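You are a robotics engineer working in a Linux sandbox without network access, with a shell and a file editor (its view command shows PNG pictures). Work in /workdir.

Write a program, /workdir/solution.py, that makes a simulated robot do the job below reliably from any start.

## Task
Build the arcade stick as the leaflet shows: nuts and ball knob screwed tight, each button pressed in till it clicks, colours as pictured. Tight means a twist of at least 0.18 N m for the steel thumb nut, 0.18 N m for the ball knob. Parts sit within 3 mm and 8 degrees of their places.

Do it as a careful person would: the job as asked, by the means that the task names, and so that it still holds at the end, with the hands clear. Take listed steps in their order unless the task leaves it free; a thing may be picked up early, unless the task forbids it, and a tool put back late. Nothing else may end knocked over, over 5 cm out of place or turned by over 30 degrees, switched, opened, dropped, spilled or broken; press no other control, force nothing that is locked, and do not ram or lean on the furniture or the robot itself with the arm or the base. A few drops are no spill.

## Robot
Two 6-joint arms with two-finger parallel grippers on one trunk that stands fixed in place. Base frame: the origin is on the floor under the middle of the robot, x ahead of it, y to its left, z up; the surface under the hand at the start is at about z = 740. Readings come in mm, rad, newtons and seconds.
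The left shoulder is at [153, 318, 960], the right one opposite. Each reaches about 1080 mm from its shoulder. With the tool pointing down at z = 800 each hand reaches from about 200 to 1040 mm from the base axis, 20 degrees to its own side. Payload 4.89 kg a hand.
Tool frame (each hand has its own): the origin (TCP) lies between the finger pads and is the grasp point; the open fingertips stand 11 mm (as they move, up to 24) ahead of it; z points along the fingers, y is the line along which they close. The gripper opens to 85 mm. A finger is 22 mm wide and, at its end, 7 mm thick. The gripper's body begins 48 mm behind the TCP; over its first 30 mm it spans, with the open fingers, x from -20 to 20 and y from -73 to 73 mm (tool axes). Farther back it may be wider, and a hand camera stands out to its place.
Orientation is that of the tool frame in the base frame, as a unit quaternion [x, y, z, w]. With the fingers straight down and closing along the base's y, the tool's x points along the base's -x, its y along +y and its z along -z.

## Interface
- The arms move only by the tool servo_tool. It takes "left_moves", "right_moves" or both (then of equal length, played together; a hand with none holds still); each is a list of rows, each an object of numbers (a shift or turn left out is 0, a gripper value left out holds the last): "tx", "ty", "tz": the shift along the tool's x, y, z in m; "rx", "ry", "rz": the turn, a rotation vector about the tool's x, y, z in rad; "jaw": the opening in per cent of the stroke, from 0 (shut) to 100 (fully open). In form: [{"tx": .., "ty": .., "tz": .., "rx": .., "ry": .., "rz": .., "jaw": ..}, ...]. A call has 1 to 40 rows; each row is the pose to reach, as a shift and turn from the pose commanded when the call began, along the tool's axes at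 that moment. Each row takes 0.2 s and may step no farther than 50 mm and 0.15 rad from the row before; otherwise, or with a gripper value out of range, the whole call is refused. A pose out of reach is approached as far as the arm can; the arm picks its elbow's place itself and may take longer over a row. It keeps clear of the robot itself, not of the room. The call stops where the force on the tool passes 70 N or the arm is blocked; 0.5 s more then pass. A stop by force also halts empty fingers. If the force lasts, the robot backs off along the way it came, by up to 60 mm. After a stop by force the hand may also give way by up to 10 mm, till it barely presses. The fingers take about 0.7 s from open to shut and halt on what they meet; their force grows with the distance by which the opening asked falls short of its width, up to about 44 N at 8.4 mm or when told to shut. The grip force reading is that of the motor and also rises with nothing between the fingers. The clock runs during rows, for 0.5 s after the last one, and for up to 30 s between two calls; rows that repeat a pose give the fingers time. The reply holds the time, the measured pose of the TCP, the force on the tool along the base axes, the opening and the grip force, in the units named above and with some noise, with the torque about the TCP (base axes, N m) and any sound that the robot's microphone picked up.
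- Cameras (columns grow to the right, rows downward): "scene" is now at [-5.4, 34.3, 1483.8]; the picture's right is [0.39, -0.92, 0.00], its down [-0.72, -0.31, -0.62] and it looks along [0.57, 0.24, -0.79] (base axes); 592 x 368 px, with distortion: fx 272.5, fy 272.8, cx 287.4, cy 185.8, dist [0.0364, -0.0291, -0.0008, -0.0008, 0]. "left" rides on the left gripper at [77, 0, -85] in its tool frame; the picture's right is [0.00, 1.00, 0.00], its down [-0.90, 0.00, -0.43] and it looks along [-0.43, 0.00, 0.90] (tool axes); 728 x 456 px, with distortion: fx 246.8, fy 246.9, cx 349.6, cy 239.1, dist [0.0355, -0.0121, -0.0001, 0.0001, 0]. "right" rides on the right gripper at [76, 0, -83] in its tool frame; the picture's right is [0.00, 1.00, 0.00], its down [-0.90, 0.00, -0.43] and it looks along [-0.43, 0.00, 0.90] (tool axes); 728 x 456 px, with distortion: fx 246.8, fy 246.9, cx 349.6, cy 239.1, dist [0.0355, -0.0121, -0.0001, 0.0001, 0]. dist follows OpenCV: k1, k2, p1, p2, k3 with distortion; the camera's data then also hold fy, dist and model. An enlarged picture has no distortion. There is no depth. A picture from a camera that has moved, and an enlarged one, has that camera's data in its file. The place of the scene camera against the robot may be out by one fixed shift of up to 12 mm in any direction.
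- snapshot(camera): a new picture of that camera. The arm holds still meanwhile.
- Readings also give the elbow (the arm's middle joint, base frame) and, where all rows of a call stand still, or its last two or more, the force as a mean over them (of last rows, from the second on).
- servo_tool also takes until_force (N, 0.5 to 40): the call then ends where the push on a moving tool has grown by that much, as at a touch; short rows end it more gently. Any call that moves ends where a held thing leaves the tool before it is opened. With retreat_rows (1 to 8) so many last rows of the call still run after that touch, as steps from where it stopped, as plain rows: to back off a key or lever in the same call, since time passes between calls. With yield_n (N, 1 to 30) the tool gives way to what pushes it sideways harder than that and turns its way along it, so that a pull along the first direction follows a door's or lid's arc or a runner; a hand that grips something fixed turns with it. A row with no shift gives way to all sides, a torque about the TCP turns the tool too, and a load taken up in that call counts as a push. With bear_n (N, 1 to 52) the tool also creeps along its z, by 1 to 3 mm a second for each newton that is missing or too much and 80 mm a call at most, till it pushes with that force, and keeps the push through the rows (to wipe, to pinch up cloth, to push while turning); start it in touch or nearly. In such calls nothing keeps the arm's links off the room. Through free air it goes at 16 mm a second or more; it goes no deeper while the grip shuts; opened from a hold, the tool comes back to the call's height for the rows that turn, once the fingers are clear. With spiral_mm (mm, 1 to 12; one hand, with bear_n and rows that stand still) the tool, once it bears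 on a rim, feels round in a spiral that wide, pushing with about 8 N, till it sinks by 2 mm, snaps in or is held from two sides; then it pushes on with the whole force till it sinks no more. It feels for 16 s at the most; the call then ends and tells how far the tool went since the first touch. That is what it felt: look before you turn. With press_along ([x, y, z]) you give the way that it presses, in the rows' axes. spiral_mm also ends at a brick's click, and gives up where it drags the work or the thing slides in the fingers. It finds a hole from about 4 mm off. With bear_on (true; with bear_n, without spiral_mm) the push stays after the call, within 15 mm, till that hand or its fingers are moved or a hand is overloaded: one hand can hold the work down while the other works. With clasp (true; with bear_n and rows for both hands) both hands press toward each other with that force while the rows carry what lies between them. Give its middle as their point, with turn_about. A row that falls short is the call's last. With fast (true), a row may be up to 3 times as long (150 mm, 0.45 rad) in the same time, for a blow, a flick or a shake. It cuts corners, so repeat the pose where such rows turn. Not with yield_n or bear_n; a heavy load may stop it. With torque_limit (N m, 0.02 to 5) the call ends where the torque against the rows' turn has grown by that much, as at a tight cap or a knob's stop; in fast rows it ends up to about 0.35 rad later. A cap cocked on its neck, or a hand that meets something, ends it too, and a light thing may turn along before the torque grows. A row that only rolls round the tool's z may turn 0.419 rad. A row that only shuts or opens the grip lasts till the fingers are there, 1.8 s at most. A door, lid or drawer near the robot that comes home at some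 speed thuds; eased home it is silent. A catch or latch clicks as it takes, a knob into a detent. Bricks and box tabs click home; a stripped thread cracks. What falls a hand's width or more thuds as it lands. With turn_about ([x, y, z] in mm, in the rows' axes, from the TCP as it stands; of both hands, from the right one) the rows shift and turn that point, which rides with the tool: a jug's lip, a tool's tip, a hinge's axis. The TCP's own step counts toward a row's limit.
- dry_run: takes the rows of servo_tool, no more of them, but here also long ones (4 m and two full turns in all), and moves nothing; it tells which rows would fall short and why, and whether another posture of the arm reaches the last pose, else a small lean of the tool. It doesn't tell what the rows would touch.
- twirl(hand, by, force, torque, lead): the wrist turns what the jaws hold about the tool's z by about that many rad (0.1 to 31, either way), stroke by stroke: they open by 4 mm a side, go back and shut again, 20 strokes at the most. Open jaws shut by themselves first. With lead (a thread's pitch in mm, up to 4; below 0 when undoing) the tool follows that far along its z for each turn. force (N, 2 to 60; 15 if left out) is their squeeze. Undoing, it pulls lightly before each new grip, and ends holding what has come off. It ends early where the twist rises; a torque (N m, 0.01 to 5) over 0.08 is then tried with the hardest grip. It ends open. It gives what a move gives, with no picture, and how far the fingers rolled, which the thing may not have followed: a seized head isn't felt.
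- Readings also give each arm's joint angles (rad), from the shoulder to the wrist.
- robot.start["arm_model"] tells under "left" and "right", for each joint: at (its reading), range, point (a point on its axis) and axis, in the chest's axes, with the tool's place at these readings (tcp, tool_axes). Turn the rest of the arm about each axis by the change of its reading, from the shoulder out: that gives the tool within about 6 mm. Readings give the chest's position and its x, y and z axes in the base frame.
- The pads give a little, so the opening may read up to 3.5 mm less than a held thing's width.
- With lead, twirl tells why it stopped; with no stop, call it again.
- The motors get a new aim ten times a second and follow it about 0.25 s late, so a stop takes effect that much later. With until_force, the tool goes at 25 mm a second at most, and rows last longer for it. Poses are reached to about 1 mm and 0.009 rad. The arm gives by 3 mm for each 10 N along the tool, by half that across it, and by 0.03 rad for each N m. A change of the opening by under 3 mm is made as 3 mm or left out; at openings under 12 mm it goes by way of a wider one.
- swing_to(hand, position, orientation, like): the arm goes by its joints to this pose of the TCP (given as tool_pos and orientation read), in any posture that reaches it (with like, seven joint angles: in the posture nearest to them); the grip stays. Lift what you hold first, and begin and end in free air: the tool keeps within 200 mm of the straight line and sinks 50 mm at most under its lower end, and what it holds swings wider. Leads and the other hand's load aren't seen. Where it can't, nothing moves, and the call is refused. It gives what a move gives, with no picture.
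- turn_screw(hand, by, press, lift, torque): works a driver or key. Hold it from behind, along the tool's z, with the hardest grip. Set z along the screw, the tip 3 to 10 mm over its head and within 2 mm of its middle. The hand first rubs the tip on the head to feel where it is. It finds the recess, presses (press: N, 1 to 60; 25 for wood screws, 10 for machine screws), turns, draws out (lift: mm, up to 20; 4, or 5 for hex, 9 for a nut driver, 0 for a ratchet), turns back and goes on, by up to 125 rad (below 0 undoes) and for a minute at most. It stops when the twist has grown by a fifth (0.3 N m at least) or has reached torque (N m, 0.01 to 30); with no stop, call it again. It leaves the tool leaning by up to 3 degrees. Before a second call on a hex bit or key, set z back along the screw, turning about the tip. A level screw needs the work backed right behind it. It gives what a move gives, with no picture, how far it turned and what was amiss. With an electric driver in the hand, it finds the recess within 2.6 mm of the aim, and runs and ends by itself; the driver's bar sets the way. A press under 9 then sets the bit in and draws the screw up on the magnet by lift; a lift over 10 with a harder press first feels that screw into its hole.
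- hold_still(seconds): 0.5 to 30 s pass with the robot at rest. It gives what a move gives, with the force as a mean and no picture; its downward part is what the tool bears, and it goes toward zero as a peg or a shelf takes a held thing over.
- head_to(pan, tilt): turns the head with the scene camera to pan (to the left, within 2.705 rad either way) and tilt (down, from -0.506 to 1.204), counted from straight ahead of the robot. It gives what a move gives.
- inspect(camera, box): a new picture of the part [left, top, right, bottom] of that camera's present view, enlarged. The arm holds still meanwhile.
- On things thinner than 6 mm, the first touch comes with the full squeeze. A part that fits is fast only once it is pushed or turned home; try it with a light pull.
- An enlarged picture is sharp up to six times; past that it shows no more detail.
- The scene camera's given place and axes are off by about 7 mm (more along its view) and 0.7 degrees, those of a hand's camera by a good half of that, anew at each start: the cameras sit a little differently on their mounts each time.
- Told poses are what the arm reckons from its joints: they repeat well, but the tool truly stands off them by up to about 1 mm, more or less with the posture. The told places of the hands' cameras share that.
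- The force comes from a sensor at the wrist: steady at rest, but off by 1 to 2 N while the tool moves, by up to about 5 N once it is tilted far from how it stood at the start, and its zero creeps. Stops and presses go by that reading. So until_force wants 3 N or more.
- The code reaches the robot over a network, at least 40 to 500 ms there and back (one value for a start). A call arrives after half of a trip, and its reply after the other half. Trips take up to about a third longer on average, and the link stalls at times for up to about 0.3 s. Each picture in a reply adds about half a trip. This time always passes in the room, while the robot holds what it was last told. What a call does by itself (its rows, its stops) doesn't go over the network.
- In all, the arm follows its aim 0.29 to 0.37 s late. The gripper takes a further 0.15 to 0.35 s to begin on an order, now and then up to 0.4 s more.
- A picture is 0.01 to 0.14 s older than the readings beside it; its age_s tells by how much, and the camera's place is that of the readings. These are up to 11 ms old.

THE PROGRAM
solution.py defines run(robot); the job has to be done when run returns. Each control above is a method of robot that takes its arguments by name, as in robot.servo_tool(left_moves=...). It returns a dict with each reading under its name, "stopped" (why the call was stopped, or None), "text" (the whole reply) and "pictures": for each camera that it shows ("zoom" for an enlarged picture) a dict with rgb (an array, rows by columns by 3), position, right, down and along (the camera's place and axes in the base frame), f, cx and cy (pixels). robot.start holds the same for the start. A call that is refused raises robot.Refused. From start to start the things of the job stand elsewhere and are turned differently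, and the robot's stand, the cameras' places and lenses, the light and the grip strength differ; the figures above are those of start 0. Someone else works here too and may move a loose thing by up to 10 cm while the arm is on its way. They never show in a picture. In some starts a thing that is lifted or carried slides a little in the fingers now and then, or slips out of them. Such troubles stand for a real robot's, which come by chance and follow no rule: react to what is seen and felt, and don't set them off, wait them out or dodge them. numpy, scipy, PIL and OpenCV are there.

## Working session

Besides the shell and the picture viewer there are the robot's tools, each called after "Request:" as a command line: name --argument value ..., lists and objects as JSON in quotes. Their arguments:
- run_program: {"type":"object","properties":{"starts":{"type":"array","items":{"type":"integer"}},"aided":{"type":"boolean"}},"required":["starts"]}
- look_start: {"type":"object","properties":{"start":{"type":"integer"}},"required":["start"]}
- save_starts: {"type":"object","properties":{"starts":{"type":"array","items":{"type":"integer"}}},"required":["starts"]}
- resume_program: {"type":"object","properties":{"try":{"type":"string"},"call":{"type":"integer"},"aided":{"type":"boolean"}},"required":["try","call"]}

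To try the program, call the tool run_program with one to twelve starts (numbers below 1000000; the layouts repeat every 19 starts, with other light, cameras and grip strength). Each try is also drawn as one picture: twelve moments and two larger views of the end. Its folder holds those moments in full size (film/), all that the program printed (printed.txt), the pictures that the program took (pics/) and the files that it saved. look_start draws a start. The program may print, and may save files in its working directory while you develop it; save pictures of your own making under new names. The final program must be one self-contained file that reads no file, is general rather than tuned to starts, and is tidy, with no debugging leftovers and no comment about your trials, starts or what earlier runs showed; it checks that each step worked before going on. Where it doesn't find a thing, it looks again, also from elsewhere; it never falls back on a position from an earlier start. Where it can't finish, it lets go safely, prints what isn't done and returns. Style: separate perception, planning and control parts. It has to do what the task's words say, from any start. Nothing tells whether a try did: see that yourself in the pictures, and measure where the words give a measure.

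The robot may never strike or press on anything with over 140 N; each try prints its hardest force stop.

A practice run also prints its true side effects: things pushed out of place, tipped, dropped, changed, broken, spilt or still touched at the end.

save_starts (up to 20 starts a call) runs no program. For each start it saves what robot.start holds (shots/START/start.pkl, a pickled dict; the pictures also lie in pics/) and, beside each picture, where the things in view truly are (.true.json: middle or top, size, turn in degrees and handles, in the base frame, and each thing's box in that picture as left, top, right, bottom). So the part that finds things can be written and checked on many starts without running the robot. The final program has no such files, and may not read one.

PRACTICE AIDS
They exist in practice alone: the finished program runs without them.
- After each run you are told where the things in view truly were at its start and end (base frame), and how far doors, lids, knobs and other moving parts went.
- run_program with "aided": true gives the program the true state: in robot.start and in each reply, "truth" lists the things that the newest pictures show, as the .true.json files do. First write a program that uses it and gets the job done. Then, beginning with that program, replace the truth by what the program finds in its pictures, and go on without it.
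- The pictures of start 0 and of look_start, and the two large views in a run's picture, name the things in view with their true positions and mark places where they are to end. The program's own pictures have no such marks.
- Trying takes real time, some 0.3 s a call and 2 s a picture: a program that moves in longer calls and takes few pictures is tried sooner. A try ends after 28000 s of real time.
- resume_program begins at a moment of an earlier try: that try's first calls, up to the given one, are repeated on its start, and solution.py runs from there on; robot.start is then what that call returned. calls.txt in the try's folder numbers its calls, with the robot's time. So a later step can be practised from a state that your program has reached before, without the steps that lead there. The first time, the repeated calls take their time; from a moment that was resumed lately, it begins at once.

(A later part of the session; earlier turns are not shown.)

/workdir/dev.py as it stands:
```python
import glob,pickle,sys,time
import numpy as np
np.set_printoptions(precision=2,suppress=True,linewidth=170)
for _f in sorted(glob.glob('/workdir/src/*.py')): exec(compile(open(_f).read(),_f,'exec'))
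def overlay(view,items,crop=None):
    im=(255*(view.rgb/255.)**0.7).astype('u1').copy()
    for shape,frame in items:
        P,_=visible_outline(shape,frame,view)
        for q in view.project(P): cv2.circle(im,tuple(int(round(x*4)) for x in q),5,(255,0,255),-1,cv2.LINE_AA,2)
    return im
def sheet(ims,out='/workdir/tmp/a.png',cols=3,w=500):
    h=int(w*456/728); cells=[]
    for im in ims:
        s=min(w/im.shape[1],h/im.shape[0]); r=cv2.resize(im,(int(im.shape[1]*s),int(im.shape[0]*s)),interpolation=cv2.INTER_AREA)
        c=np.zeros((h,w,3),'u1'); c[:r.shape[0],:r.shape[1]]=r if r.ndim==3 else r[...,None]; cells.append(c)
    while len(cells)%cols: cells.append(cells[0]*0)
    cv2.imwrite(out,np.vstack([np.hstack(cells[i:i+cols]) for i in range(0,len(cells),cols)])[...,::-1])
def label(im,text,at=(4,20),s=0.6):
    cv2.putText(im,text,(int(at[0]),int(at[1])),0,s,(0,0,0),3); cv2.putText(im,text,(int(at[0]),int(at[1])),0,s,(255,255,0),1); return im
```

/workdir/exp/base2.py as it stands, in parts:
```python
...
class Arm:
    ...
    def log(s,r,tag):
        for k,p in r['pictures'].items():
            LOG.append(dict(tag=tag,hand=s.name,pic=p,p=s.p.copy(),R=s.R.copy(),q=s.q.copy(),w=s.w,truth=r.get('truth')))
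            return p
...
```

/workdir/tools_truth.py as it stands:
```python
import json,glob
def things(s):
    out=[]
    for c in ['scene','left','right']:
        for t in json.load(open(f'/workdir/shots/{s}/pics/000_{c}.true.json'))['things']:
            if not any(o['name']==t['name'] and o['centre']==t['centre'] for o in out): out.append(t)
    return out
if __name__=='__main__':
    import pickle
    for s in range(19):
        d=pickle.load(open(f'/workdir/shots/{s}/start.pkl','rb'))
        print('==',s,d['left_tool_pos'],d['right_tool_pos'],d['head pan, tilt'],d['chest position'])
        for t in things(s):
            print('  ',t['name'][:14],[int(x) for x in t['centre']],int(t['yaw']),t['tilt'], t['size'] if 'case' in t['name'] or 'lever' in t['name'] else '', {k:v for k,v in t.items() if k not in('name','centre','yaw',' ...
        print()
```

View /workdir/runs/009_start2/film.png

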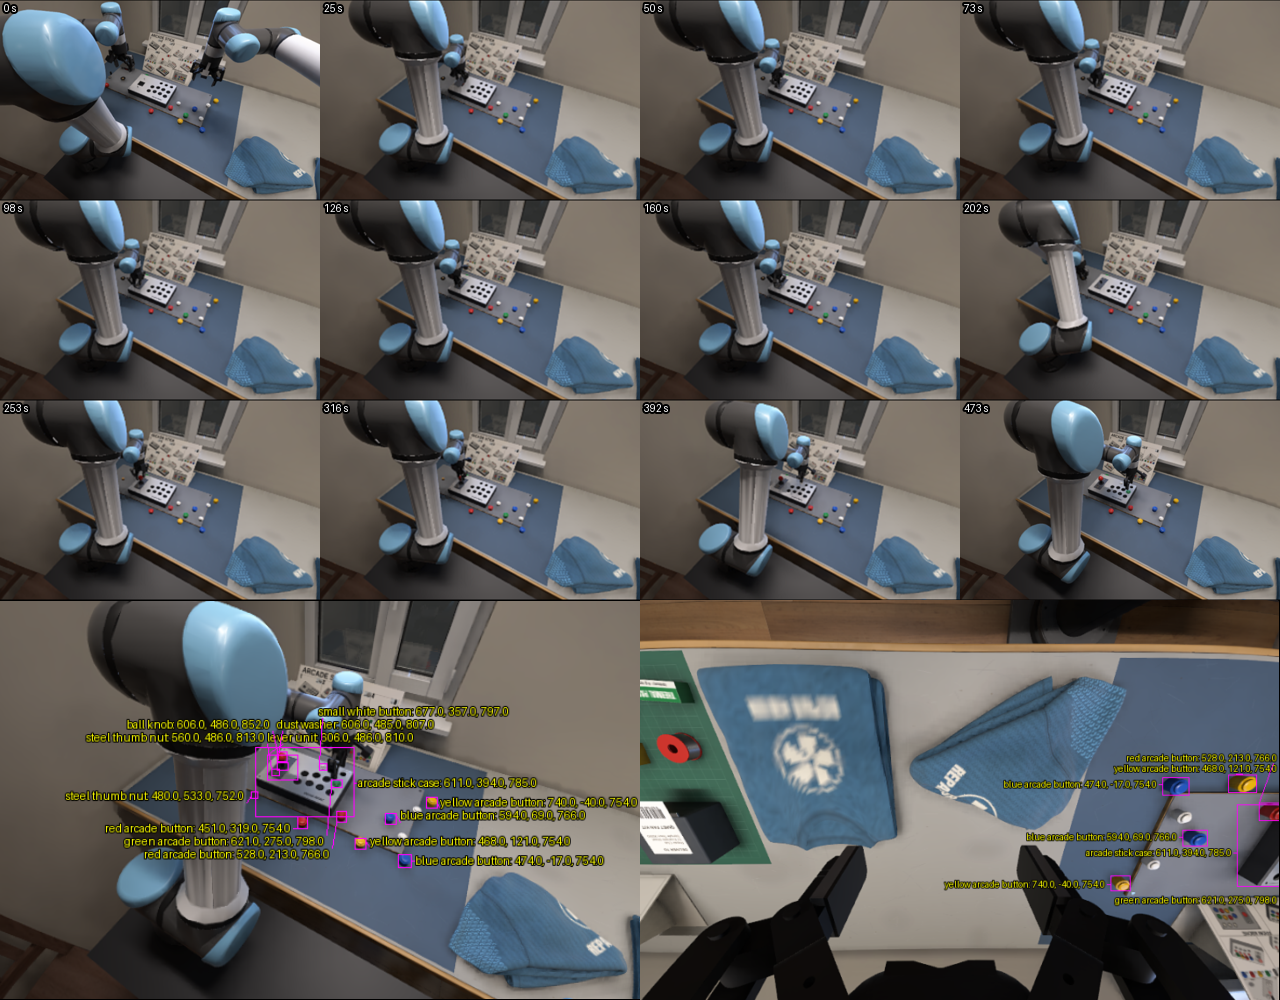

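```bash
cd /workdir; python3 tools_truth.py | cut -c1-900; python3 - <<'E'
import pickle
for r in ['004_start0','005_start2','005_start7','005_start8','005_start15','006_start2','007_start2','008_start2','009_start2']:
    L=pickle.load(open(f'runs/{r}/log.pkl','rb')); print(r,len(L),[e['tag'] for e in L])
E
```

```text
== 0 [483.8, 627.3, 1021.3] [560.9, -1.5, 1050.2] [0.401, 0.906] [0.1, 0.2, 960.0]
   arcade stick c [464, 452, 780] 12 3 [300.0, 192.0, 66.0] ;   lever unit [450, 671, 776] 89 0 [54.0, 120.0, 72.0] ;   shaft sleeve [747, 717, 767] 20 0  ;   dust washer [607, 669, 765] -90 0  ;   steel thumb nu [692, 789, 759] -143 0  ;   steel thumb nu [519, 619, 759] 94 0  ;   ball knob [730, 534, 768] 36 0  ;   blue arcade bu [646, 35, 766] 79 0  ;   red arcade but [615, -30, 754] -8 0  ;   yellow arcade  [633, 186, 766] 159 0  ;   green arcade b [568, 195, 766] 117 0  ;   green arcade b [519, -42, 754] -141 0  ;   yellow arcade  [714, 115, 766] -11 0  ;   red arcade but [707, 50, 766] 140 0  ;   blue arcade bu [458, 58, 756] -54 84  ;   small white bu [484, 196, 766] -96 0  ;
== 1 [583.1, 468.3, 1083.2] [560.3, -23.3, 1049.6] [0.34, 0.845] [-0.1, -0.0, 960.1]
   arcade stick c [574, 374, 782] 23 2 [300.0, 192.0, 66.0] ;   lever unit [774, 690, 788] -60 0 [54.0, 120.0, 72.0] ;   shaft sleeve [544, 571, 767] -97 0  ;   dust washer [671, 619, 765] -90 0  ;   steel thumb nu [555, 664, 759] -51 0  ;   steel thumb nu [510, 614, 747] 69 0  ;   ball knob [662, 788, 756] -155 0  ;   blue arcade bu [614, 120, 766] 167 0  ;   red arcade but [834, -80, 754] 60 0  ;   yellow arcade  [787, 168, 766] -59 0  ;   green arcade b [506, -60, 754] -95 0  ;   green arcade b [788, 247, 766] 42 0  ;   yellow arcade  [590, -87, 754] 86 0  ;   red arcade but [681, 157, 766] -47 0  ;   blue arcade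 bu [509, 6, 756] -77 84  ;   small white bu [834, 69, 766] -110 0  ;
== 2 [480.3, 505.6, 1019.1] [554.7, 77.5, 1040.0] [0.485, 0.881] [0.1, -0.0, 959.9]
   arcade stick c [611, 394, 785] -90 0 [300.0, 192.0, 66.0] ;   lever unit [753, 716, 788] 4 0 [54.0, 120.0, 72.0] ;   shaft sleeve [633, 804, 755] 82 0  ;   dust washer [621, 669, 765] -90 0  ;   steel thumb nu [480, 533, 752] -57 55  ;   steel thumb nu [583, 773, 759] -99 0  ;   ball knob [498, 729, 768] 37 0  ;   blue arcade bu [594, 69, 766] 165 0  ;   red arcade but [451, 319, 754] -10 0  ;   yellow arcade  [740, -40, 754] 6 0  ;   green arcade b [519, 104, 766] -119 0  ;   green arcade b [731, 516, 766] -159 0  ;   yellow arcade  [468, 121, 754] -17 0  ;   red arcade but [528, 213, 766] -88 0  ;   blue arcade bu [474, -17, 754] 129 0  ;   small white bu [586, 180, 766] -95 0  ;
== 3 [445.5, 588.2, 1045.9] [560.6, 2.7, 1019.2] [0.363, 0.829] [-0.0, 0.1, 960.3]
   arcade stick c [571, 387, 782] 9 2 [300.0, 192.0, 66.0] ;   lever unit [745, 657, 788] -156 0 [54.0, 120.0, 72.0] ;   shaft sleeve [527, 603, 755] -116 0  ;   dust washer [671, 669, 765] -90 0  ;   steel thumb nu [745, 822, 747] 113 0  ;   steel thumb nu [525, 702, 747] -145 0  ;   ball knob [618, 543, 768] -99 0  ;   blue arcade bu [711, 97, 766] -104 0  ;   red arcade but [593, 65, 766] 173 0  ;   yellow arcade  [869, 108, 754] 55 0  ;   green arcade b [660, -37, 754] 155 0  ;   green arcade b [776, 161, 766] 106 0  ;   yellow arcade  [526, 219, 754] -108 0  ;   red arcade but [816, -56, 754] -19 0  ;   blue arcade bu [776, 57, 766] 24 0  ;   small white bu [794, 489, 766] 84 0  ;
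== 4 [461.3, 481.0, 1100.9] [473.1, 31.6, 1097.4] [0.559, 0.876] [-0.0, 0.1, 959.9]
   arcade stick c [561, 494, 785] -90 0 [300.0, 192.0, 66.0] ;   lever unit [631, 699, 788] -90 0 [54.0, 120.0, 72.0] ;   shaft sleeve [397, 737, 755] -7 0  ;   dust washer [571, 769, 765] -90 0  ;   steel thumb nu [493, 787, 759] 103 0  ;   steel thumb nu [411, 516, 747] -128 0  ;   ball knob [688, 568, 768] 66 0  ;   blue arcade bu [714, 142, 766] 5 0  ;   red arcade but [418, 453, 754] -87 0  ;   yellow arcade  [444, 325, 766] -169 0  ;   green arcade b [733, 210, 766] 140 0  ;   green arcade b [425, 251, 754] -62 0  ;   yellow arcade  [602, 270, 766] -45 0  ;   red arcade but [492, 243, 766] -168 0  ;   blue arcade bu [421, 86, 754] 84 0  ;   small white bu [472, 153, 766] 116 0  ;
== 5 [510.6, 575.1, 1011.7] [560.7, 4.7, 1072.9] [0.333, 0.918] [0.1, -0.0, 959.9]
   arcade stick c [459, 297, 782] -97 3 [300.0, 192.0, 66.0] ;   lever unit [631, 499, 788] -90 0 [54.0, 120.0, 72.0] ;   shaft sleeve [656, 725, 755] -55 0  ;   dust washer [571, 569, 765] -90 0  ;   steel thumb nu [541, 708, 747] 112 0  ;   steel thumb nu [670, 576, 759] 59 0  ;   ball knob [715, 714, 756] -129 0  ;   blue arcade bu [396, -87, 754] 94 0  ;   red arcade but [474, 22, 766] 147 0  ;   yellow arcade  [648, 37, 766] -153 0  ;   green arcade b [457, 99, 766] -111 0  ;   green arcade b [717, 47, 766] 121 0  ;   yellow arcade  [643, -22, 766] -87 0  ;   red arcade but [634, 102, 766] -23 0  ;   blue arcade bu [589, -142, 754] -14 0  ;   small white bu [558, 24, 766] -93 0  ;
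== 6 [463.7, 415.3, 1074.2] [472.5, 41.6, 1078.0] [0.358, 0.817] [0.2, -0.0, 959.9]
   arcade stick c [579, 401, 780] 163 3 [300.0, 192.0, 66.0] ;   lever unit [823, 394, 788] 9 0 [54.0, 120.0, 72.0] ;   shaft sleeve [665, 585, 767] -79 0  ;   dust washer [721, 669, 765] -90 0  ;   steel thumb nu [835, 723, 759] -114 0  ;   steel thumb nu [656, 623, 759] -82 0  ;   ball knob [716, 827, 756] -24 0  ;   blue arcade bu [851, 80, 766] 28 0  ;   red arcade but [662, 63, 766] 77 0  ;   yellow arcade  [567, 164, 756] -98 84  ;   green arcade b [823, 201, 766] -101 0  ;   green arcade b [629, 159, 766] -67 0  ;   yellow arcade  [789, -44, 754] -14 0  ;   red arcade but [678, -4, 766] 92 0  ;   blue arcade bu [751, 75, 766] 97 0  ;   small white bu [575, 40, 753] 78 84  ;
== 7 [447.4, 427.1, 1104.6] [472.4, -42.4, 1116.9] [0.48, 0.867] [-0.1, 0.0, 960.1]
   arcade stick c [611, 394, 785] -90 0 [300.0, 192.0, 66.0] ;   lever unit [765, 684, 788] 167 0 [54.0, 120.0, 72.0] ;   shaft sleeve [638, 727, 767] 96 0  ;   dust washer [621, 669, 765] -90 0  ;   steel thumb nu [738, 476, 759] -65 0  ;   steel thumb nu [470, 539, 747] -51 0  ;   ball knob [469, 722, 756] -157 0  ;   blue arcade bu [789, 101, 766] -111 0  ;   red arcade but [431, 69, 754] 4 180  ;   yellow arcade  [700, 30, 766] -70 0  ;   green arcade b [674, 191, 766] -33 0  ;   green arcade b [595, 57, 766] -116 0  ;   yellow arcade  [515, 205, 766] 142 0  ;   red arcade but [456, 132, 754] -24 0  ;   blue arcade bu [496, -40, 756] 0 84  ;   small white bu [769, 3, 766] -21 0  ;
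== 8 [548.2, 496.7, 1033.4] [550.3, -101.9, 1103.2] [0.328, 0.77] [-0.0, 0.1, 959.9]
   arcade stick c [761, 344, 785] -90 0 [300.0, 192.0, 66.0] ;   lever unit [930, 604, 788] -95 0 [54.0, 120.0, 72.0] ;   shaft sleeve [889, 761, 755] 75 0  ;   dust washer [771, 619, 765] -90 0  ;   steel thumb nu [873, 728, 759] -117 0  ;   steel thumb nu [898, 419, 759] 125 0  ;   ball knob [777, 806, 756] -74 142  ;   blue arcade bu [617, 91, 754] -119 0  ;   red arcade but [910, 45, 766] 151 0  ;   yellow arcade  [671, 122, 766] -176 0  ;   green arcade b [867, -37, 766] -80 0  ;   green arcade b [612, 331, 756] -88 84  ;   yellow arcade  [748, -79, 754] -61 0  ;   red arcade but [698, 170, 766] -91 0  ;   blue arcade bu [616, 261, 759] -112 45  ;   small white bu [781, 179, 766] 175 0  ;
== 9 [459.0, 501.6, 1061.9] [560.7, 5.9, 1031.5] [0.473, 0.803] [-0.1, -0.0, 960.1]
   arcade stick c [711, 394, 785] -90 0 [300.0, 192.0, 66.0] ;   lever unit [564, 371, 776] 8 0 [54.0, 120.0, 72.0] ;   shaft sleeve [634, 630, 767] -119 0  ;   dust washer [721, 669, 765] -90 0  ;   steel thumb nu [876, 736, 759] -95 0  ;   steel thumb nu [554, 712, 747] 92 0  ;   ball knob [826, 700, 768] -2 0  ;   blue arcade bu [568, 185, 754] -29 0  ;   red arcade but [569, -3, 756] 57 84  ;   yellow arcade  [554, 52, 754] -19 0  ;   green arcade b [757, -27, 754] -3 0  ;   green arcade b [841, 310, 766] -15 0  ;   yellow arcade  [618, 115, 766] 2 0  ;   red arcade but [817, 33, 766] 60 0  ;   blue arcade bu [907, 39, 754] -24 0  ;   small white bu [727, 122, 766] 120 0  ;
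== 10 [499.0, 534.9, 1088.6] [473.8, -21.6, 1110.6] [0.358, 0.82] [-0.0, 0.0, 960.0]
   arcade stick c [625, 457, 782] -48 3 [300.0, 192.0, 66.0] ;   lever unit [807, 895, 776] -105 0 [54.0, 120.0, 72.0] ;   shaft sleeve [918, 746, 767] 38 0  ;   dust washer [771, 719, 765] -90 0  ;   steel thumb nu [894, 601, 759] 175 0  ;   steel thumb nu [926, 837, 759] 169 0  ;   ball knob [594, 667, 756] 98 0  ;   blue arcade bu [616, 139, 759] -148 45  ;   red arcade but [942, 27, 754] -78 0  ;   yellow arcade  [626, 65, 754] -59 0  ;   green arcade b [887, 329, 766] 60 0  ;   green arcade b [678, 241, 766] 61 0  ;   yellow arcade  [749, 206, 766] 21 0  ;   red arcade but [613, 240, 754] 44 0  ;   blue arcade bu [893, 389, 766] -57 0  ;   small white bu [933, 194, 766] 44 0  ;
== 11 [496.8, 576.7, 1023.9] [560.6, 14.0, 1060.7] [0.506, 0.848] [-0.1, -0.1, 960.0]
   arcade stick c [661, 444, 785] -90 0 [300.0, 192.0, 66.0] ;   lever unit [555, 713, 788] 101 0 [54.0, 120.0, 72.0] ;   shaft sleeve [732, 810, 767] -19 0  ;   dust washer [671, 719, 765] -90 0  ;   steel thumb nu [515, 640, 747] -43 0  ;   steel thumb nu [566, 804, 759] -61 0  ;   ball knob [590, 898, 756] -48 163  ;   blue arcade bu [858, 95, 754] -51 0  ;   red arcade but [746, 177, 766] 101 0  ;   yellow arcade  [745, 5, 754] -173 0  ;   green arcade b [524, 278, 754] 98 0  ;   green arcade b [522, 389, 759] 127 24  ;   yellow arcade  [509, 132, 756] 80 84  ;   red arcade but [675, 98, 766] -90 0  ;   blue arcade bu [621, 240, 766] 49 0  ;   small white bu [685, 204, 766] 165 0  ;
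== 12 [575.3, 458.3, 1026.6] [557.1, -64.5, 1054.3] [0.353, 0.815] [-0.1, 0.1, 960.0]
   arcade stick c [649, 345, 781] 29 3 [300.0, 192.0, 66.0] ;   lever unit [902, 776, 776] -167 0 [54.0, 120.0, 72.0] ;   shaft sleeve [843, 634, 767] 1 0  ;   dust washer [771, 619, 765] -90 0  ;   steel thumb nu [680, 560, 759] -22 0  ;   steel thumb nu [898, 519, 759] -127 0  ;   ball knob [642, 571, 768] -109 0  ;   blue arcade bu [802, -73, 754] 84 0  ;   red arcade but [601, 136, 754] 38 0  ;   yellow arcade  [700, 27, 766] 146 0  ;   green arcade b [839, 6, 766] -166 0  ;   green arcade b [958, 26, 754] 95 0  ;   yellow arcade  [890, 279, 766] -19 0  ;   red arcade but [784, 146, 766] -55 0  ;   blue arcade bu [619, -2, 756] 125 84  ;   small white bu [696, 159, 766] -169 0  ;
== 13 [420.2, 553.0, 1069.9] [560.4, -8.8, 1032.2] [0.435, 0.819] [0.1, 0.1, 960.0]
   arcade stick c [711, 344, 785] -90 0 [300.0, 192.0, 66.0] ;   lever unit [617, 646, 788] 179 0 [54.0, 120.0, 72.0] ;   shaft sleeve [815, 683, 767] -71 0  ;   dust washer [721, 619, 765] -90 0  ;   steel thumb nu [813, 640, 759] 114 0  ;   steel thumb nu [752, 754, 752] 34 54  ;   ball knob [864, 585, 768] -92 0  ;   blue arcade bu [815, -2, 766] -174 0  ;   red arcade but [568, 304, 754] -103 0  ;   yellow arcade  [836, 285, 766] 83 0  ;   green arcade b [597, -97, 754] -170 0  ;   green arcade b [600, 27, 766] -180 0  ;   yellow arcade  [843, 403, 766] -147 0  ;   red arcade but [876, 33, 766] 92 0  ;   blue arcade bu [687, -88, 754] -47 0  ;   small white bu [847, 95, 766] 154 0  ;
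== 14 [525.9, 526.7, 1055.8] [558.5, -54.6, 1077.2] [0.225, 0.922] [-0.2, -0.1, 960.0]
   arcade stick c [509, 312, 782] -32 3 [300.0, 192.0, 66.0] ;   lever unit [681, 499, 788] -90 0 [54.0, 120.0, 72.0] ;   shaft sleeve [669, 684, 767] 51 0  ;   dust washer [621, 569, 765] -90 0  ;   steel thumb nu [780, 651, 759] 123 0  ;   steel thumb nu [748, 576, 759] 13 0  ;   ball knob [377, 520, 756] -167 0  ;   blue arcade bu [459, -12, 756] -66 84  ;   red arcade but [649, -156, 754] 162 0  ;   yellow arcade  [466, -78, 754] -107 0  ;   green arcade b [459, 93, 756] -103 84  ;   green arcade b [653, 67, 766] 75 0  ;   yellow arcade  [821, -53, 754] 81 0  ;   red arcade but [627, -82, 766] 137 0  ;   blue arcade bu [788, -102, 766] -161 0  ;   small white bu [728, 363, 766] 178 0  ;
== 15 [631.5, 420.2, 1107.0] [554.3, -84.2, 1089.1] [0.539, 0.665] [-0.1, -0.1, 959.9]
   arcade stick c [542, 405, 779] 176 3 [300.0, 192.0, 66.0] ;   lever unit [563, 590, 782] -126 21 [54.0, 120.0, 72.0] ;   shaft sleeve [843, 689, 767] 93 0  ;   dust washer [721, 569, 765] -90 0  ;   steel thumb nu [842, 350, 759] -97 0  ;   steel thumb nu [719, 394, 759] -63 0  ;   ball knob [721, 711, 756] 169 0  ;   blue arcade bu [687, 186, 766] 20 0  ;   red arcade but [692, 80, 766] -88 0  ;   yellow arcade  [874, -136, 754] -86 0  ;   green arcade b [649, -155, 754] -35 0  ;   green arcade b [827, 120, 766] -35 0  ;   yellow arcade  [576, -45, 754] -14 0  ;   red arcade but [555, 64, 754] 164 0  ;   blue arcade bu [566, 128, 759] -141 45  ;   small white bu [541, 220, 754] -151 0  ;
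== 16 [502.1, 394.5, 1110.9] [559.6, -30.7, 1057.5] [0.312, 0.792] [0.2, -0.0, 960.0]
   arcade stick c [653, 338, 781] 167 2 [300.0, 192.0, 66.0] ;   lever unit [746, 735, 776] 3 0 [54.0, 120.0, 72.0] ;   shaft sleeve [822, 713, 755] -65 0  ;   dust washer [771, 569, 765] -90 0  ;   steel thumb nu [703, 616, 759] -125 0  ;   steel thumb nu [648, 506, 759] -129 0  ;   ball knob [876, 627, 768] -25 0  ;   blue arcade bu [696, 175, 766] 28 0  ;   red arcade but [973, -11, 754] -77 0  ;   yellow arcade  [837, -130, 754] -5 0  ;   green arcade b [624, -41, 754] 35 0  ;   green arcade b [858, 28, 766] 33 0  ;   yellow arcade  [897, 290, 766] -177 0  ;   red arcade but [807, 90, 766] 155 0  ;   blue arcade bu [877, -72, 766] 111 0  ;   small white bu [693, -25, 766] -60 0  ;
== 17 [404.2, 534.1, 1039.3] [473.1, 36.1, 1088.1] [0.384, 0.824] [-0.0, 0.1, 960.0]
   arcade stick c [524, 411, 781] -99 5 [300.0, 192.0, 66.0] ;   lever unit [788, 825, 776] -9 0 [54.0, 120.0, 72.0] ;   shaft sleeve [703, 781, 767] -179 0  ;   dust washer [671, 669, 765] -90 0  ;   steel thumb nu [823, 737, 759] 37 0  ;   steel thumb nu [724, 527, 759] -177 0  ;   ball knob [588, 843, 756] 172 116  ;   blue arcade bu [492, 81, 754] 73 0  ;   red arcade but [755, 465, 766] -20 0  ;   yellow arcade  [707, 177, 766] -111 0  ;   green arcade b [685, 288, 766] -137 0  ;   green arcade b [523, -5, 754] 126 0  ;   yellow arcade  [638, 152, 766] -111 0  ;   red arcade but [865, 39, 754] -38 0  ;   blue arcade bu [800, -21, 754] -116 0  ;   small white bu [567, 52, 766] 166 0  ;
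== 18 [408.2, 570.8, 1052.4] [469.3, 70.7, 1089.1] [0.536, 0.841] [0.0, 0.1, 960.0]
   arcade stick c [589, 505, 782] -177 1 [300.0, 192.0, 66.0] ;   lever unit [731, 699, 788] -90 0 [54.0, 120.0, 72.0] ;   shaft sleeve [778, 826, 767] -19 0  ;   dust washer [671, 769, 765] -90 0  ;   steel thumb nu [528, 731, 747] 18 0  ;   steel thumb nu [662, 838, 759] -30 0  ;   ball knob [509, 635, 756] 119 0  ;   blue arcade bu [549, 123, 766] 8 0  ;   red arcade but [686, 61, 754] -103 0  ;   yellow arcade  [571, 305, 766] -47 0  ;   green arcade b [610, 49, 754] -4 0  ;   green arcade b [791, 59, 754] -89 0  ;   yellow arcade  [701, 251, 766] -176 0  ;   red arcade but [509, 136, 754] -111 0  ;   blue arcade bu [728, 177, 766] 15 0  ;   small white bu [524, 239, 754] -138 0  ;
004_start0 18 ['lever', 'lever', 'lever', 'nut', 'nut', 'nut', 'sleeve', 'sleeve', 'sleeve', 'washer', 'washer', 'washer', 'ball', 'ball', 'ball', 'case', 'case', 'case']
005_start2 6 ['steel thumb nut', 'steel thumb nut', 'steel thumb nut', 'small white button', 'small white button', 'small white button']
005_start7 9 ['red arcade button', 'red arcade button', 'red arcade button', 'blue arcade button', 'blue arcade button', 'blue arcade button', 'small white button', 'small white button', 'small white button']
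005_start8 9 ['ball knob', 'ball knob', 'ball knob', 'green arcade button', 'green arcade button', 'green arcade button', 'blue arcade button', 'blue arcade button', 'blue arcade button']
005_start15 9 ['lever unit', 'lever unit', 'lever unit', 'blue arcade button', 'blue arcade button', 'blue arcade button', 'small white button', 'small white button', 'small white button']
006_start2 27 ['side', 'side', 'side', 'front', 'front', 'front', 'front', 'front', 'back', 'case', 'case', 'case', 'case', 'case', 'case', 'case', 'case', 'casepart', 'casepart', 'casepart', 'casepart', 'casepart', 'casepart', 'room', 'room', 'room', 'room']
007_start2 29 ['lever', 'lever', 'lever_hand', 'lever_side', 'lever_side', 'nut', 'nut', 'nut_hand', 'nut_side', 'sleeve', 'sleeve', 'sleeve_hand', 'sleeve_side', 'washer', 'washer', 'washer_hand', 'washer_side', 'ball', 'ball', 'ball_hand', 'ball_side', 'green', 'green', 'green_hand', 'green_side', 'white', 'white', 'white_hand', 'white_side']
008_start2 9 ['hand', 'chk', 'hand', '', '', 'chk', 'chk', 'chk', 'chk']
009_start2 9 ['chk', 'chk', 'chk', '', 'chk', 'chk', 'chk', 'chk', 'chk']
```

```bash
cd /workdir; python3 - <<'E'
from dev import *
L=pickle.load(open('runs/007_start2/log.pkl','rb'))
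ims=[label(e['pic']['rgb'].copy(),e['tag'],s=1) for e in L]
sheet(ims,'tmp/a.png',cols=5,w=380)
ims=[]
for s in (0,3,8,12,15,17):
    d=pickle.load(open(f'shots/{s}/start.pkl','rb'))
    for c in ('scene','left','right'): ims.append(label(d['pictures'][c]['rgb'].copy(),f'{s} {c}',s=1))
sheet(ims,'tmp/b.png',cols=3,w=560)
print(d.keys()); print(d['pictures']['left'].keys()); print(d['arm_model']['left'])
E
```

```text
dict_keys(['stopped', 'text', 'clock', 'left_tool_pos', 'left_orientation', 'left_wrist_force', 'left_ft_torque', 'left_grip_width', 'left_finger_force', 'left_joint angles', 'left_elbow', 'right_tool_pos', 'right_orientation', 'right_wrist_force', 'right_ft_torque', 'right_grip_width', 'right_finger_force', 'right_joint angles', 'right_elbow', 'chest position', 'chest axes', 'head pan, tilt', 'pictures', 'arm_model'])
dict_keys(['position', 'right', 'down', 'along', 'f', 'cx', 'cy', 'fy', 'dist', 'model', 'age_s', 'rgb'])
{'at': [-0.69831, -0.35448, 0.0, 2.12372, 1.76976, 1.57097, -0.69831], 'range': [[-2.96706, 2.96706], [-1.65806, 1.95477], [0.0, 0.0], [0.03491, 2.86234], [-1.15192, 4.76475], [-2.96706, 2.96706], [-3.05433, 3.05433]], 'point': [[60.0, 420.0, 0.0], [148.7, 314.3, 0.0], [148.7, 314.3, 0.0], [-48.5, 319.8, 398.6], [245.9, 566.9, 321.3], [327.5, 469.6, 321.3], [404.1, 533.9, 221.4]], 'axis': [[0.0, 0.0, -1.0], [-0.6429, 0.7659, 0.0], [0.0, 0.0, 0.0], [-0.6429, 0.7659, 0.0], [0.6429, -0.7659, 0.0], [0.7659, 0.6429, 0.0006], [-0.0003, -0.0006, 1.0]], 'slides': [False, False, False, False, False, False, False], 'tcp': [404.2, 534.0, 79.3], 'tool_axes': [[-1.0, 0.0001, -0.0003], [0.0001, 1.0, 0.0006], [0.0003, 0.0006, -1.0]]}
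```

View /workdir/tmp/a.png

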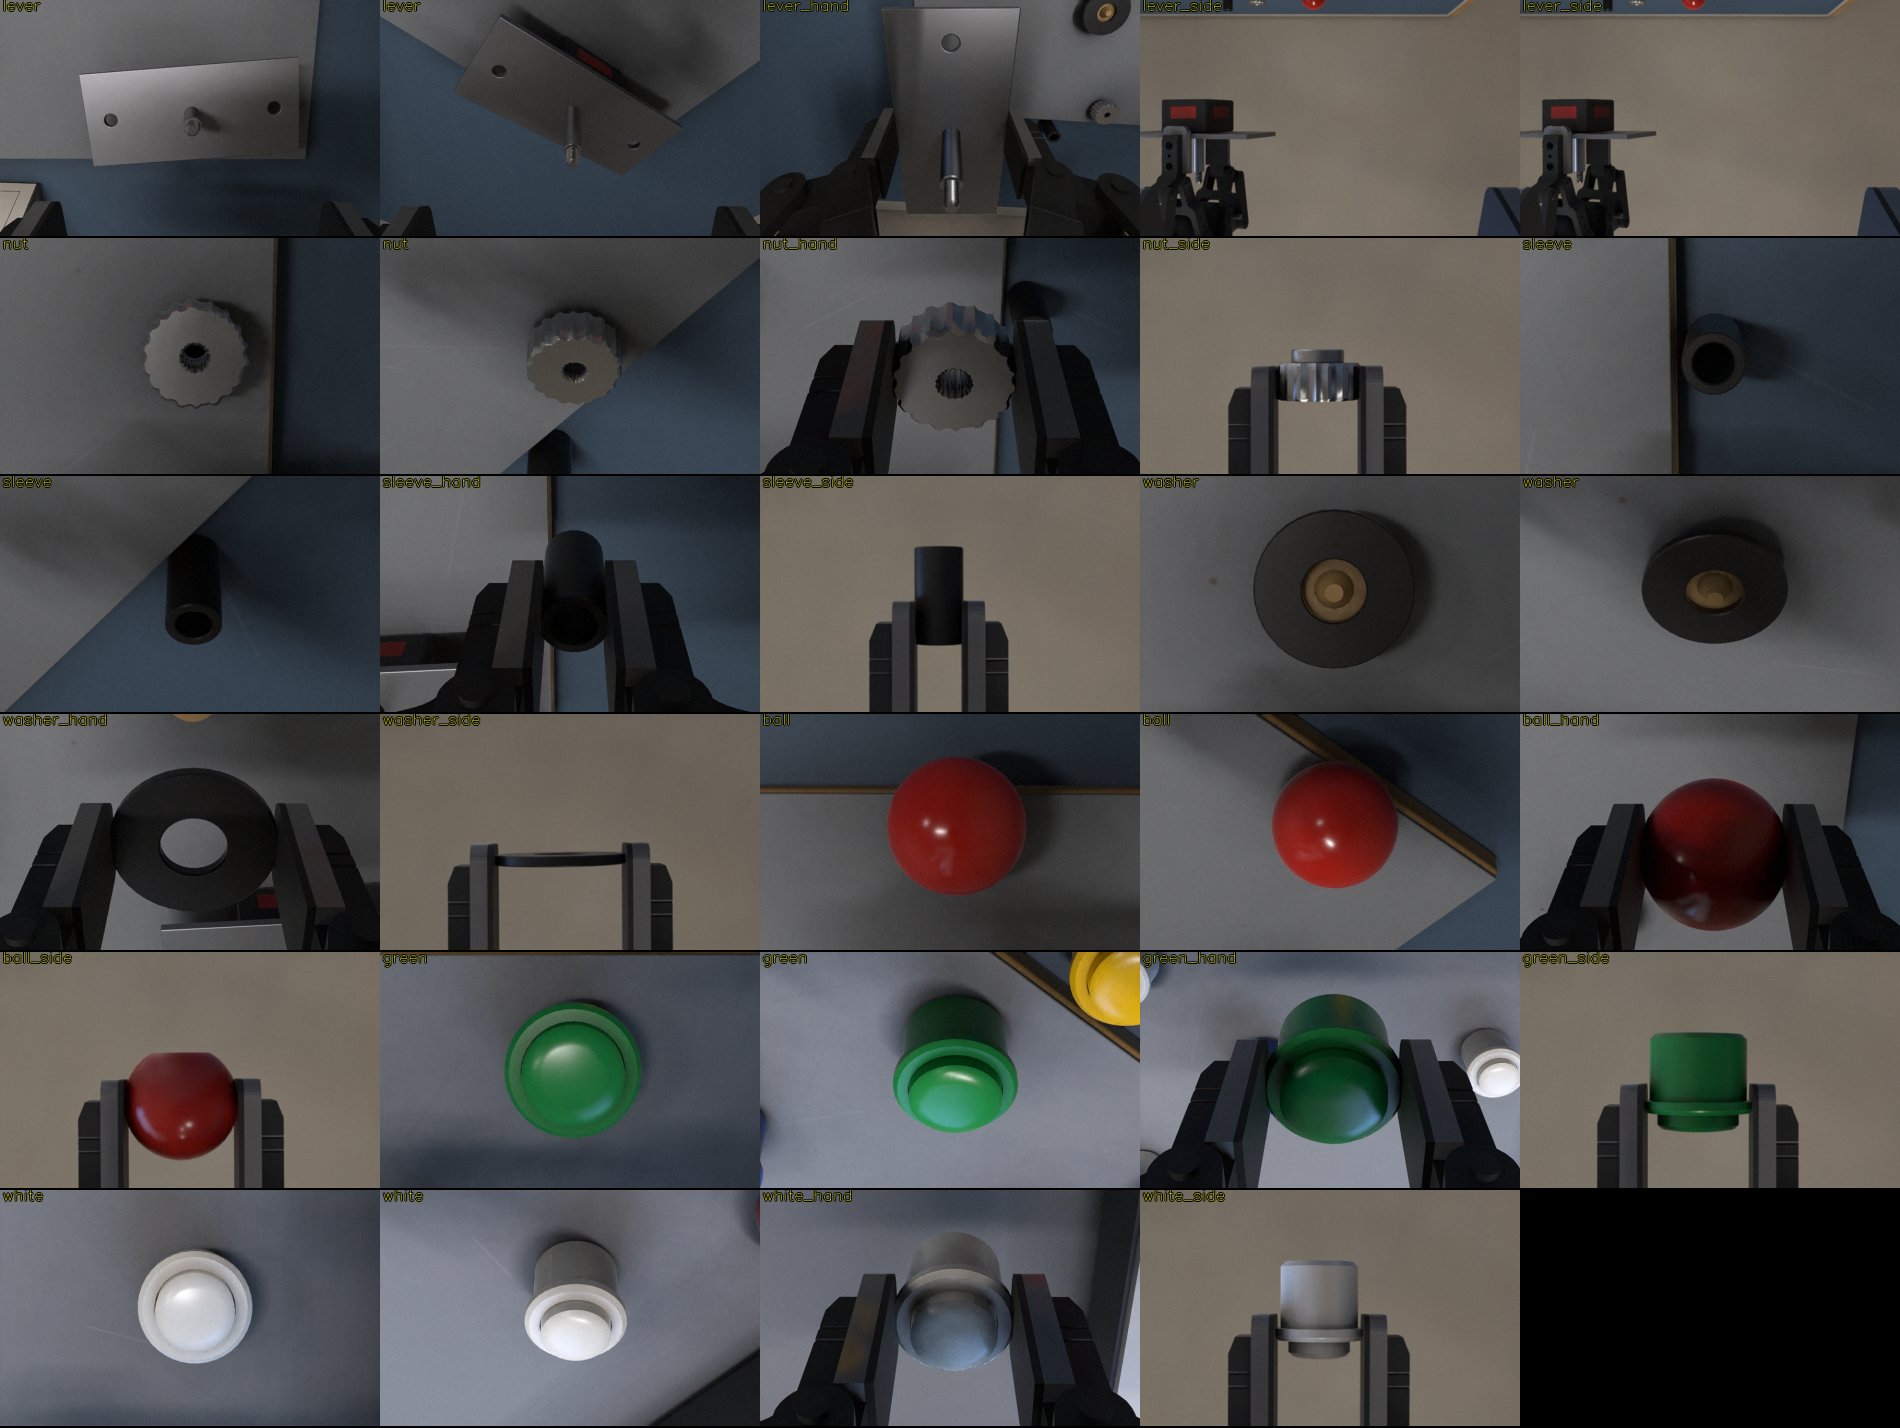

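View /workdir/tmp/b.png

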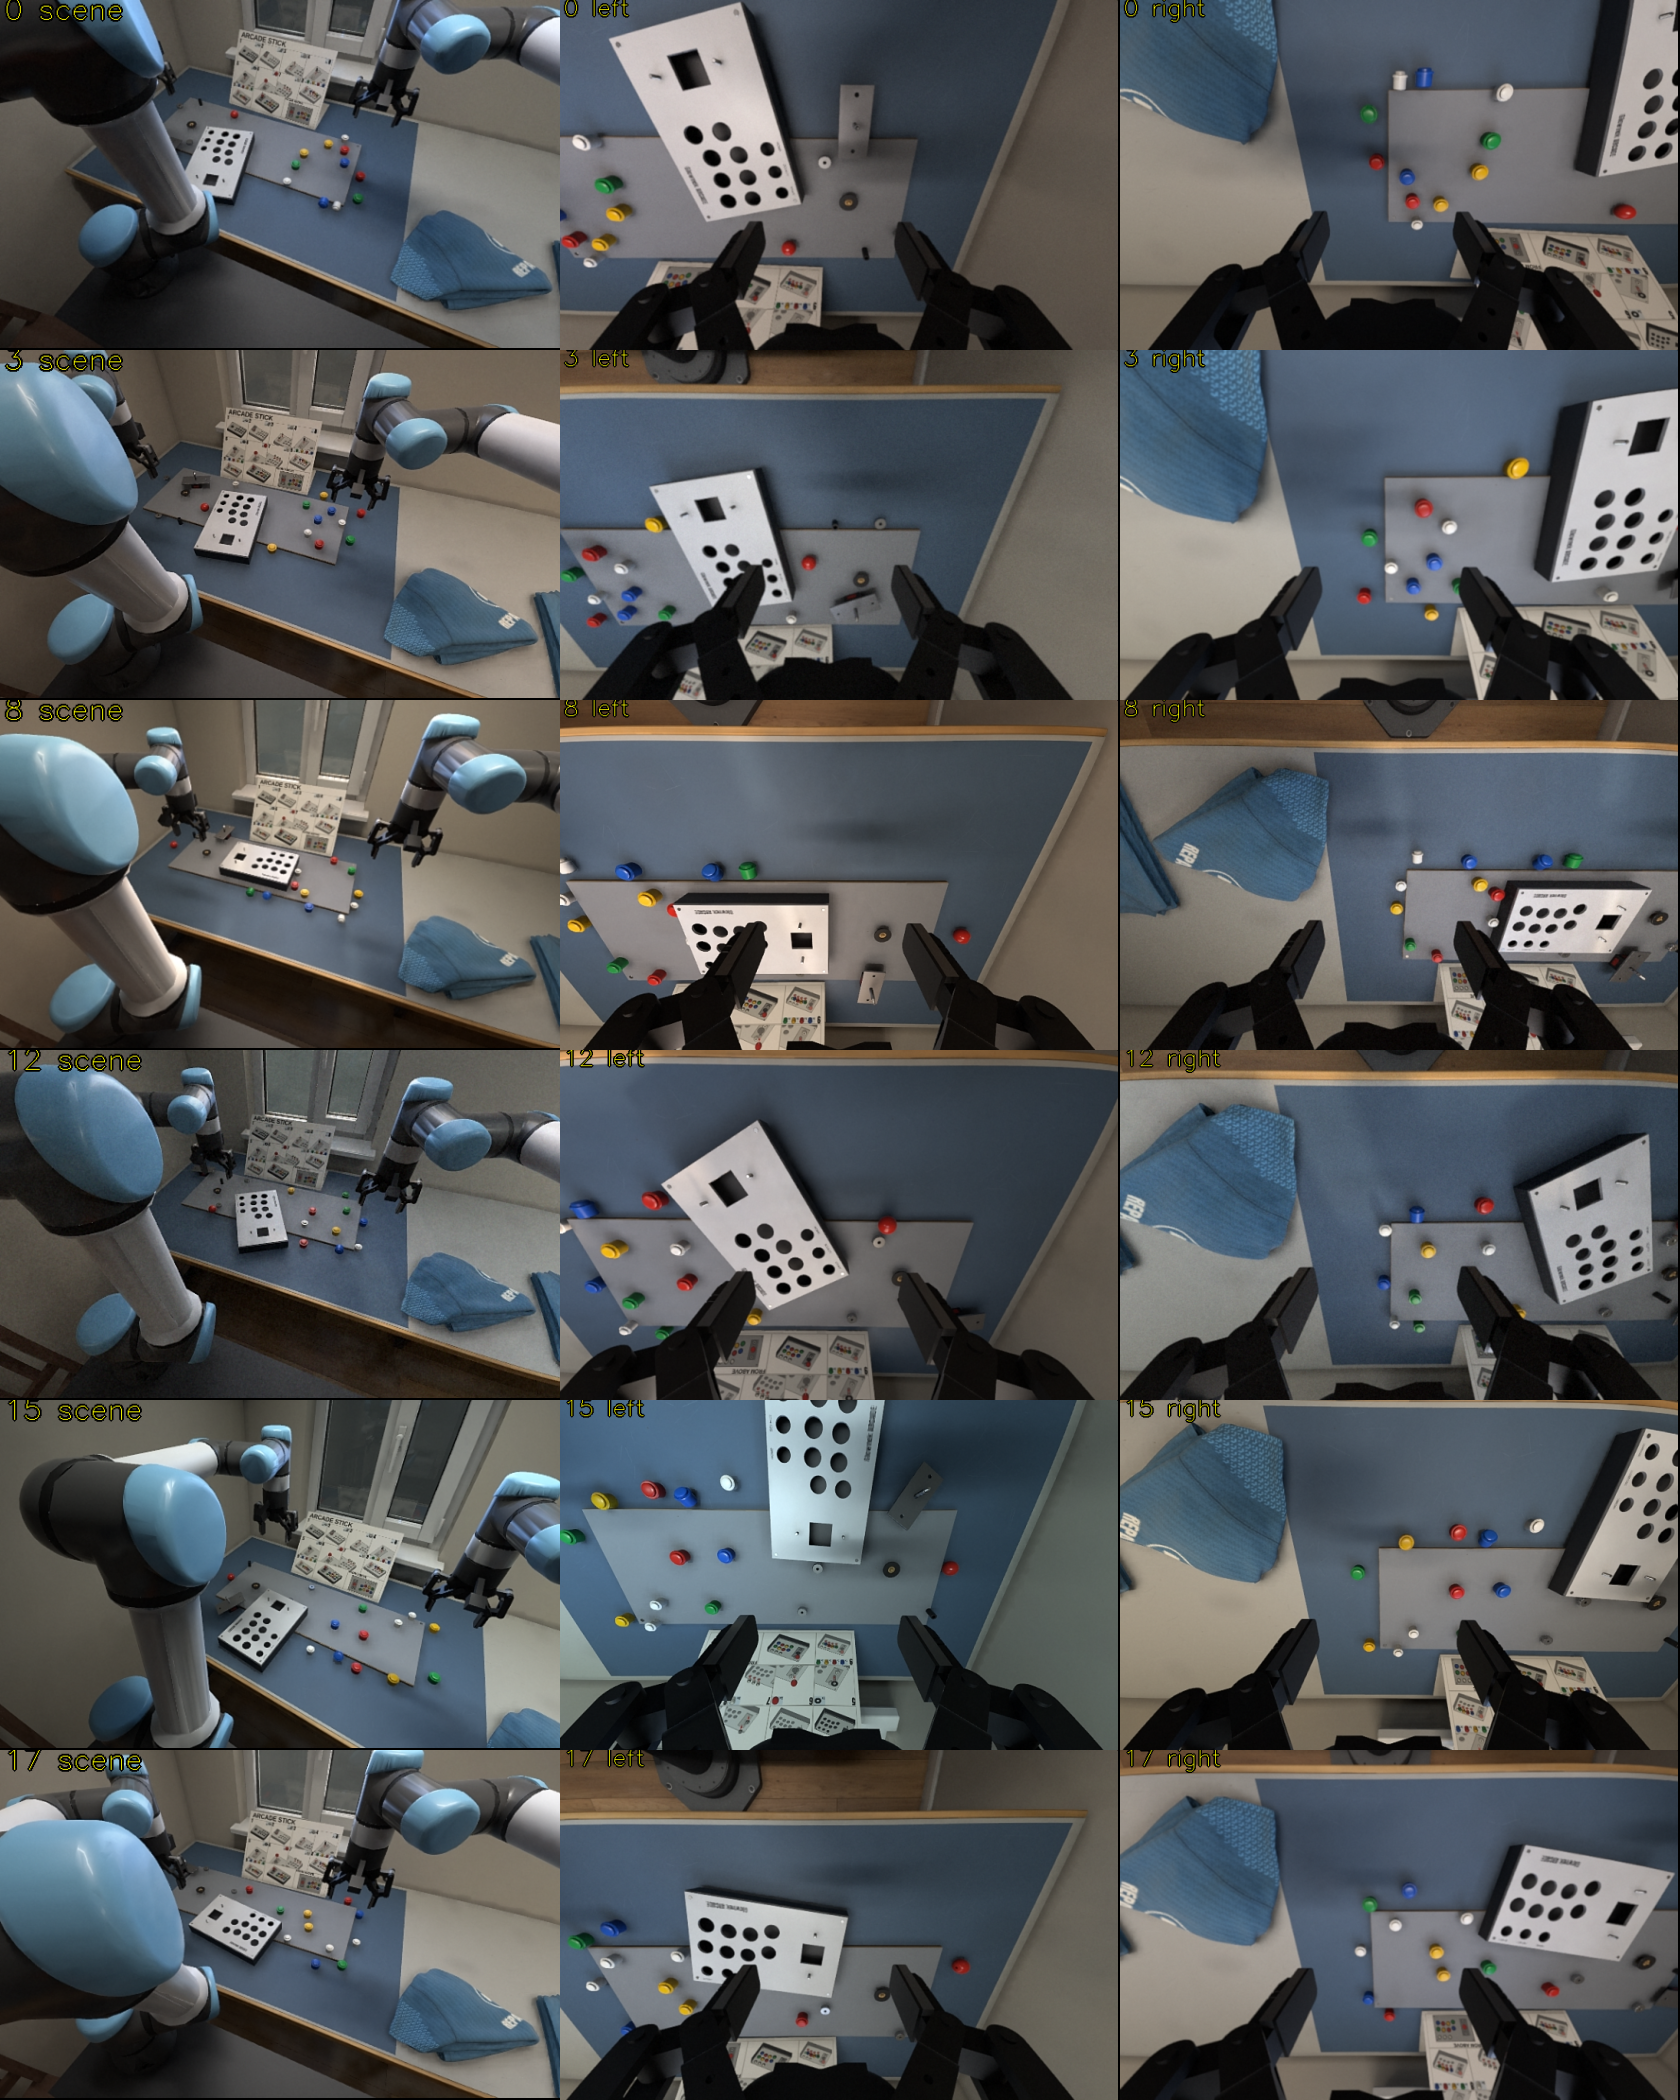

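```bash
cd /workdir; python3 - <<'E'
from dev import *
L=pickle.load(open('runs/006_start2/log.pkl','rb'))
ims=[label(e['pic']['rgb'].copy(),e['tag'],s=1) for e in L[-4:]]
d=pickle.load(open('shots/2/start.pkl','rb'))
ims+=[d['pictures']['scene']['rgb'],d['pictures']['right']['rgb']]
ims=[(255*(i/255.)**0.7).astype('u1') for i in ims]
sheet(ims,'tmp/a.png',cols=2,w=728)
for e in L[-4:]: print(e['pic']['position'],e['pic']['along'],e['pic']['f'],e['pic'].get('dist'),e['pic']['rgb'].shape)
print({k:v for k,v in d['pictures']['scene'].items() if k!='rgb'})
E
```

```text
[ 421.1  598.7 1184.2] [ 0.43  0.   -0.9 ] 246.8 [ 0.04 -0.01 -0.    0.    0.  ] (456, 728, 3)
[ 464.6  500.7 1143.6] [ 0.26  0.72 -0.64] 246.8 [ 0.04 -0.01 -0.    0.    0.  ] (456, 728, 3)
[ 488.7  399.8 1123.6] [ 0.87 -0.   -0.49] 246.8 [ 0.04 -0.01 -0.    0.    0.  ] (456, 728, 3)
[ 423.2  100.4 1184.2] [ 0.43 -0.   -0.9 ] 246.8 [ 0.04 -0.01 -0.    0.    0.  ] (456, 728, 3)
{'position': array([  -7. ,   41.6, 1485.9]), 'right': array([ 0.47, -0.88,  0.  ]), 'down': array([-0.68, -0.36, -0.64]), 'along': array([ 0.56,  0.3 , -0.77]), 'f': 250.8, 'cx': 287.4, 'cy': 185.8, 'fy': 251.1, 'dist': array([ 0.04, -0.03, -0.  , -0.  ,  0.  ]), 'model': 'radial', 'age_s': 0.094}
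```

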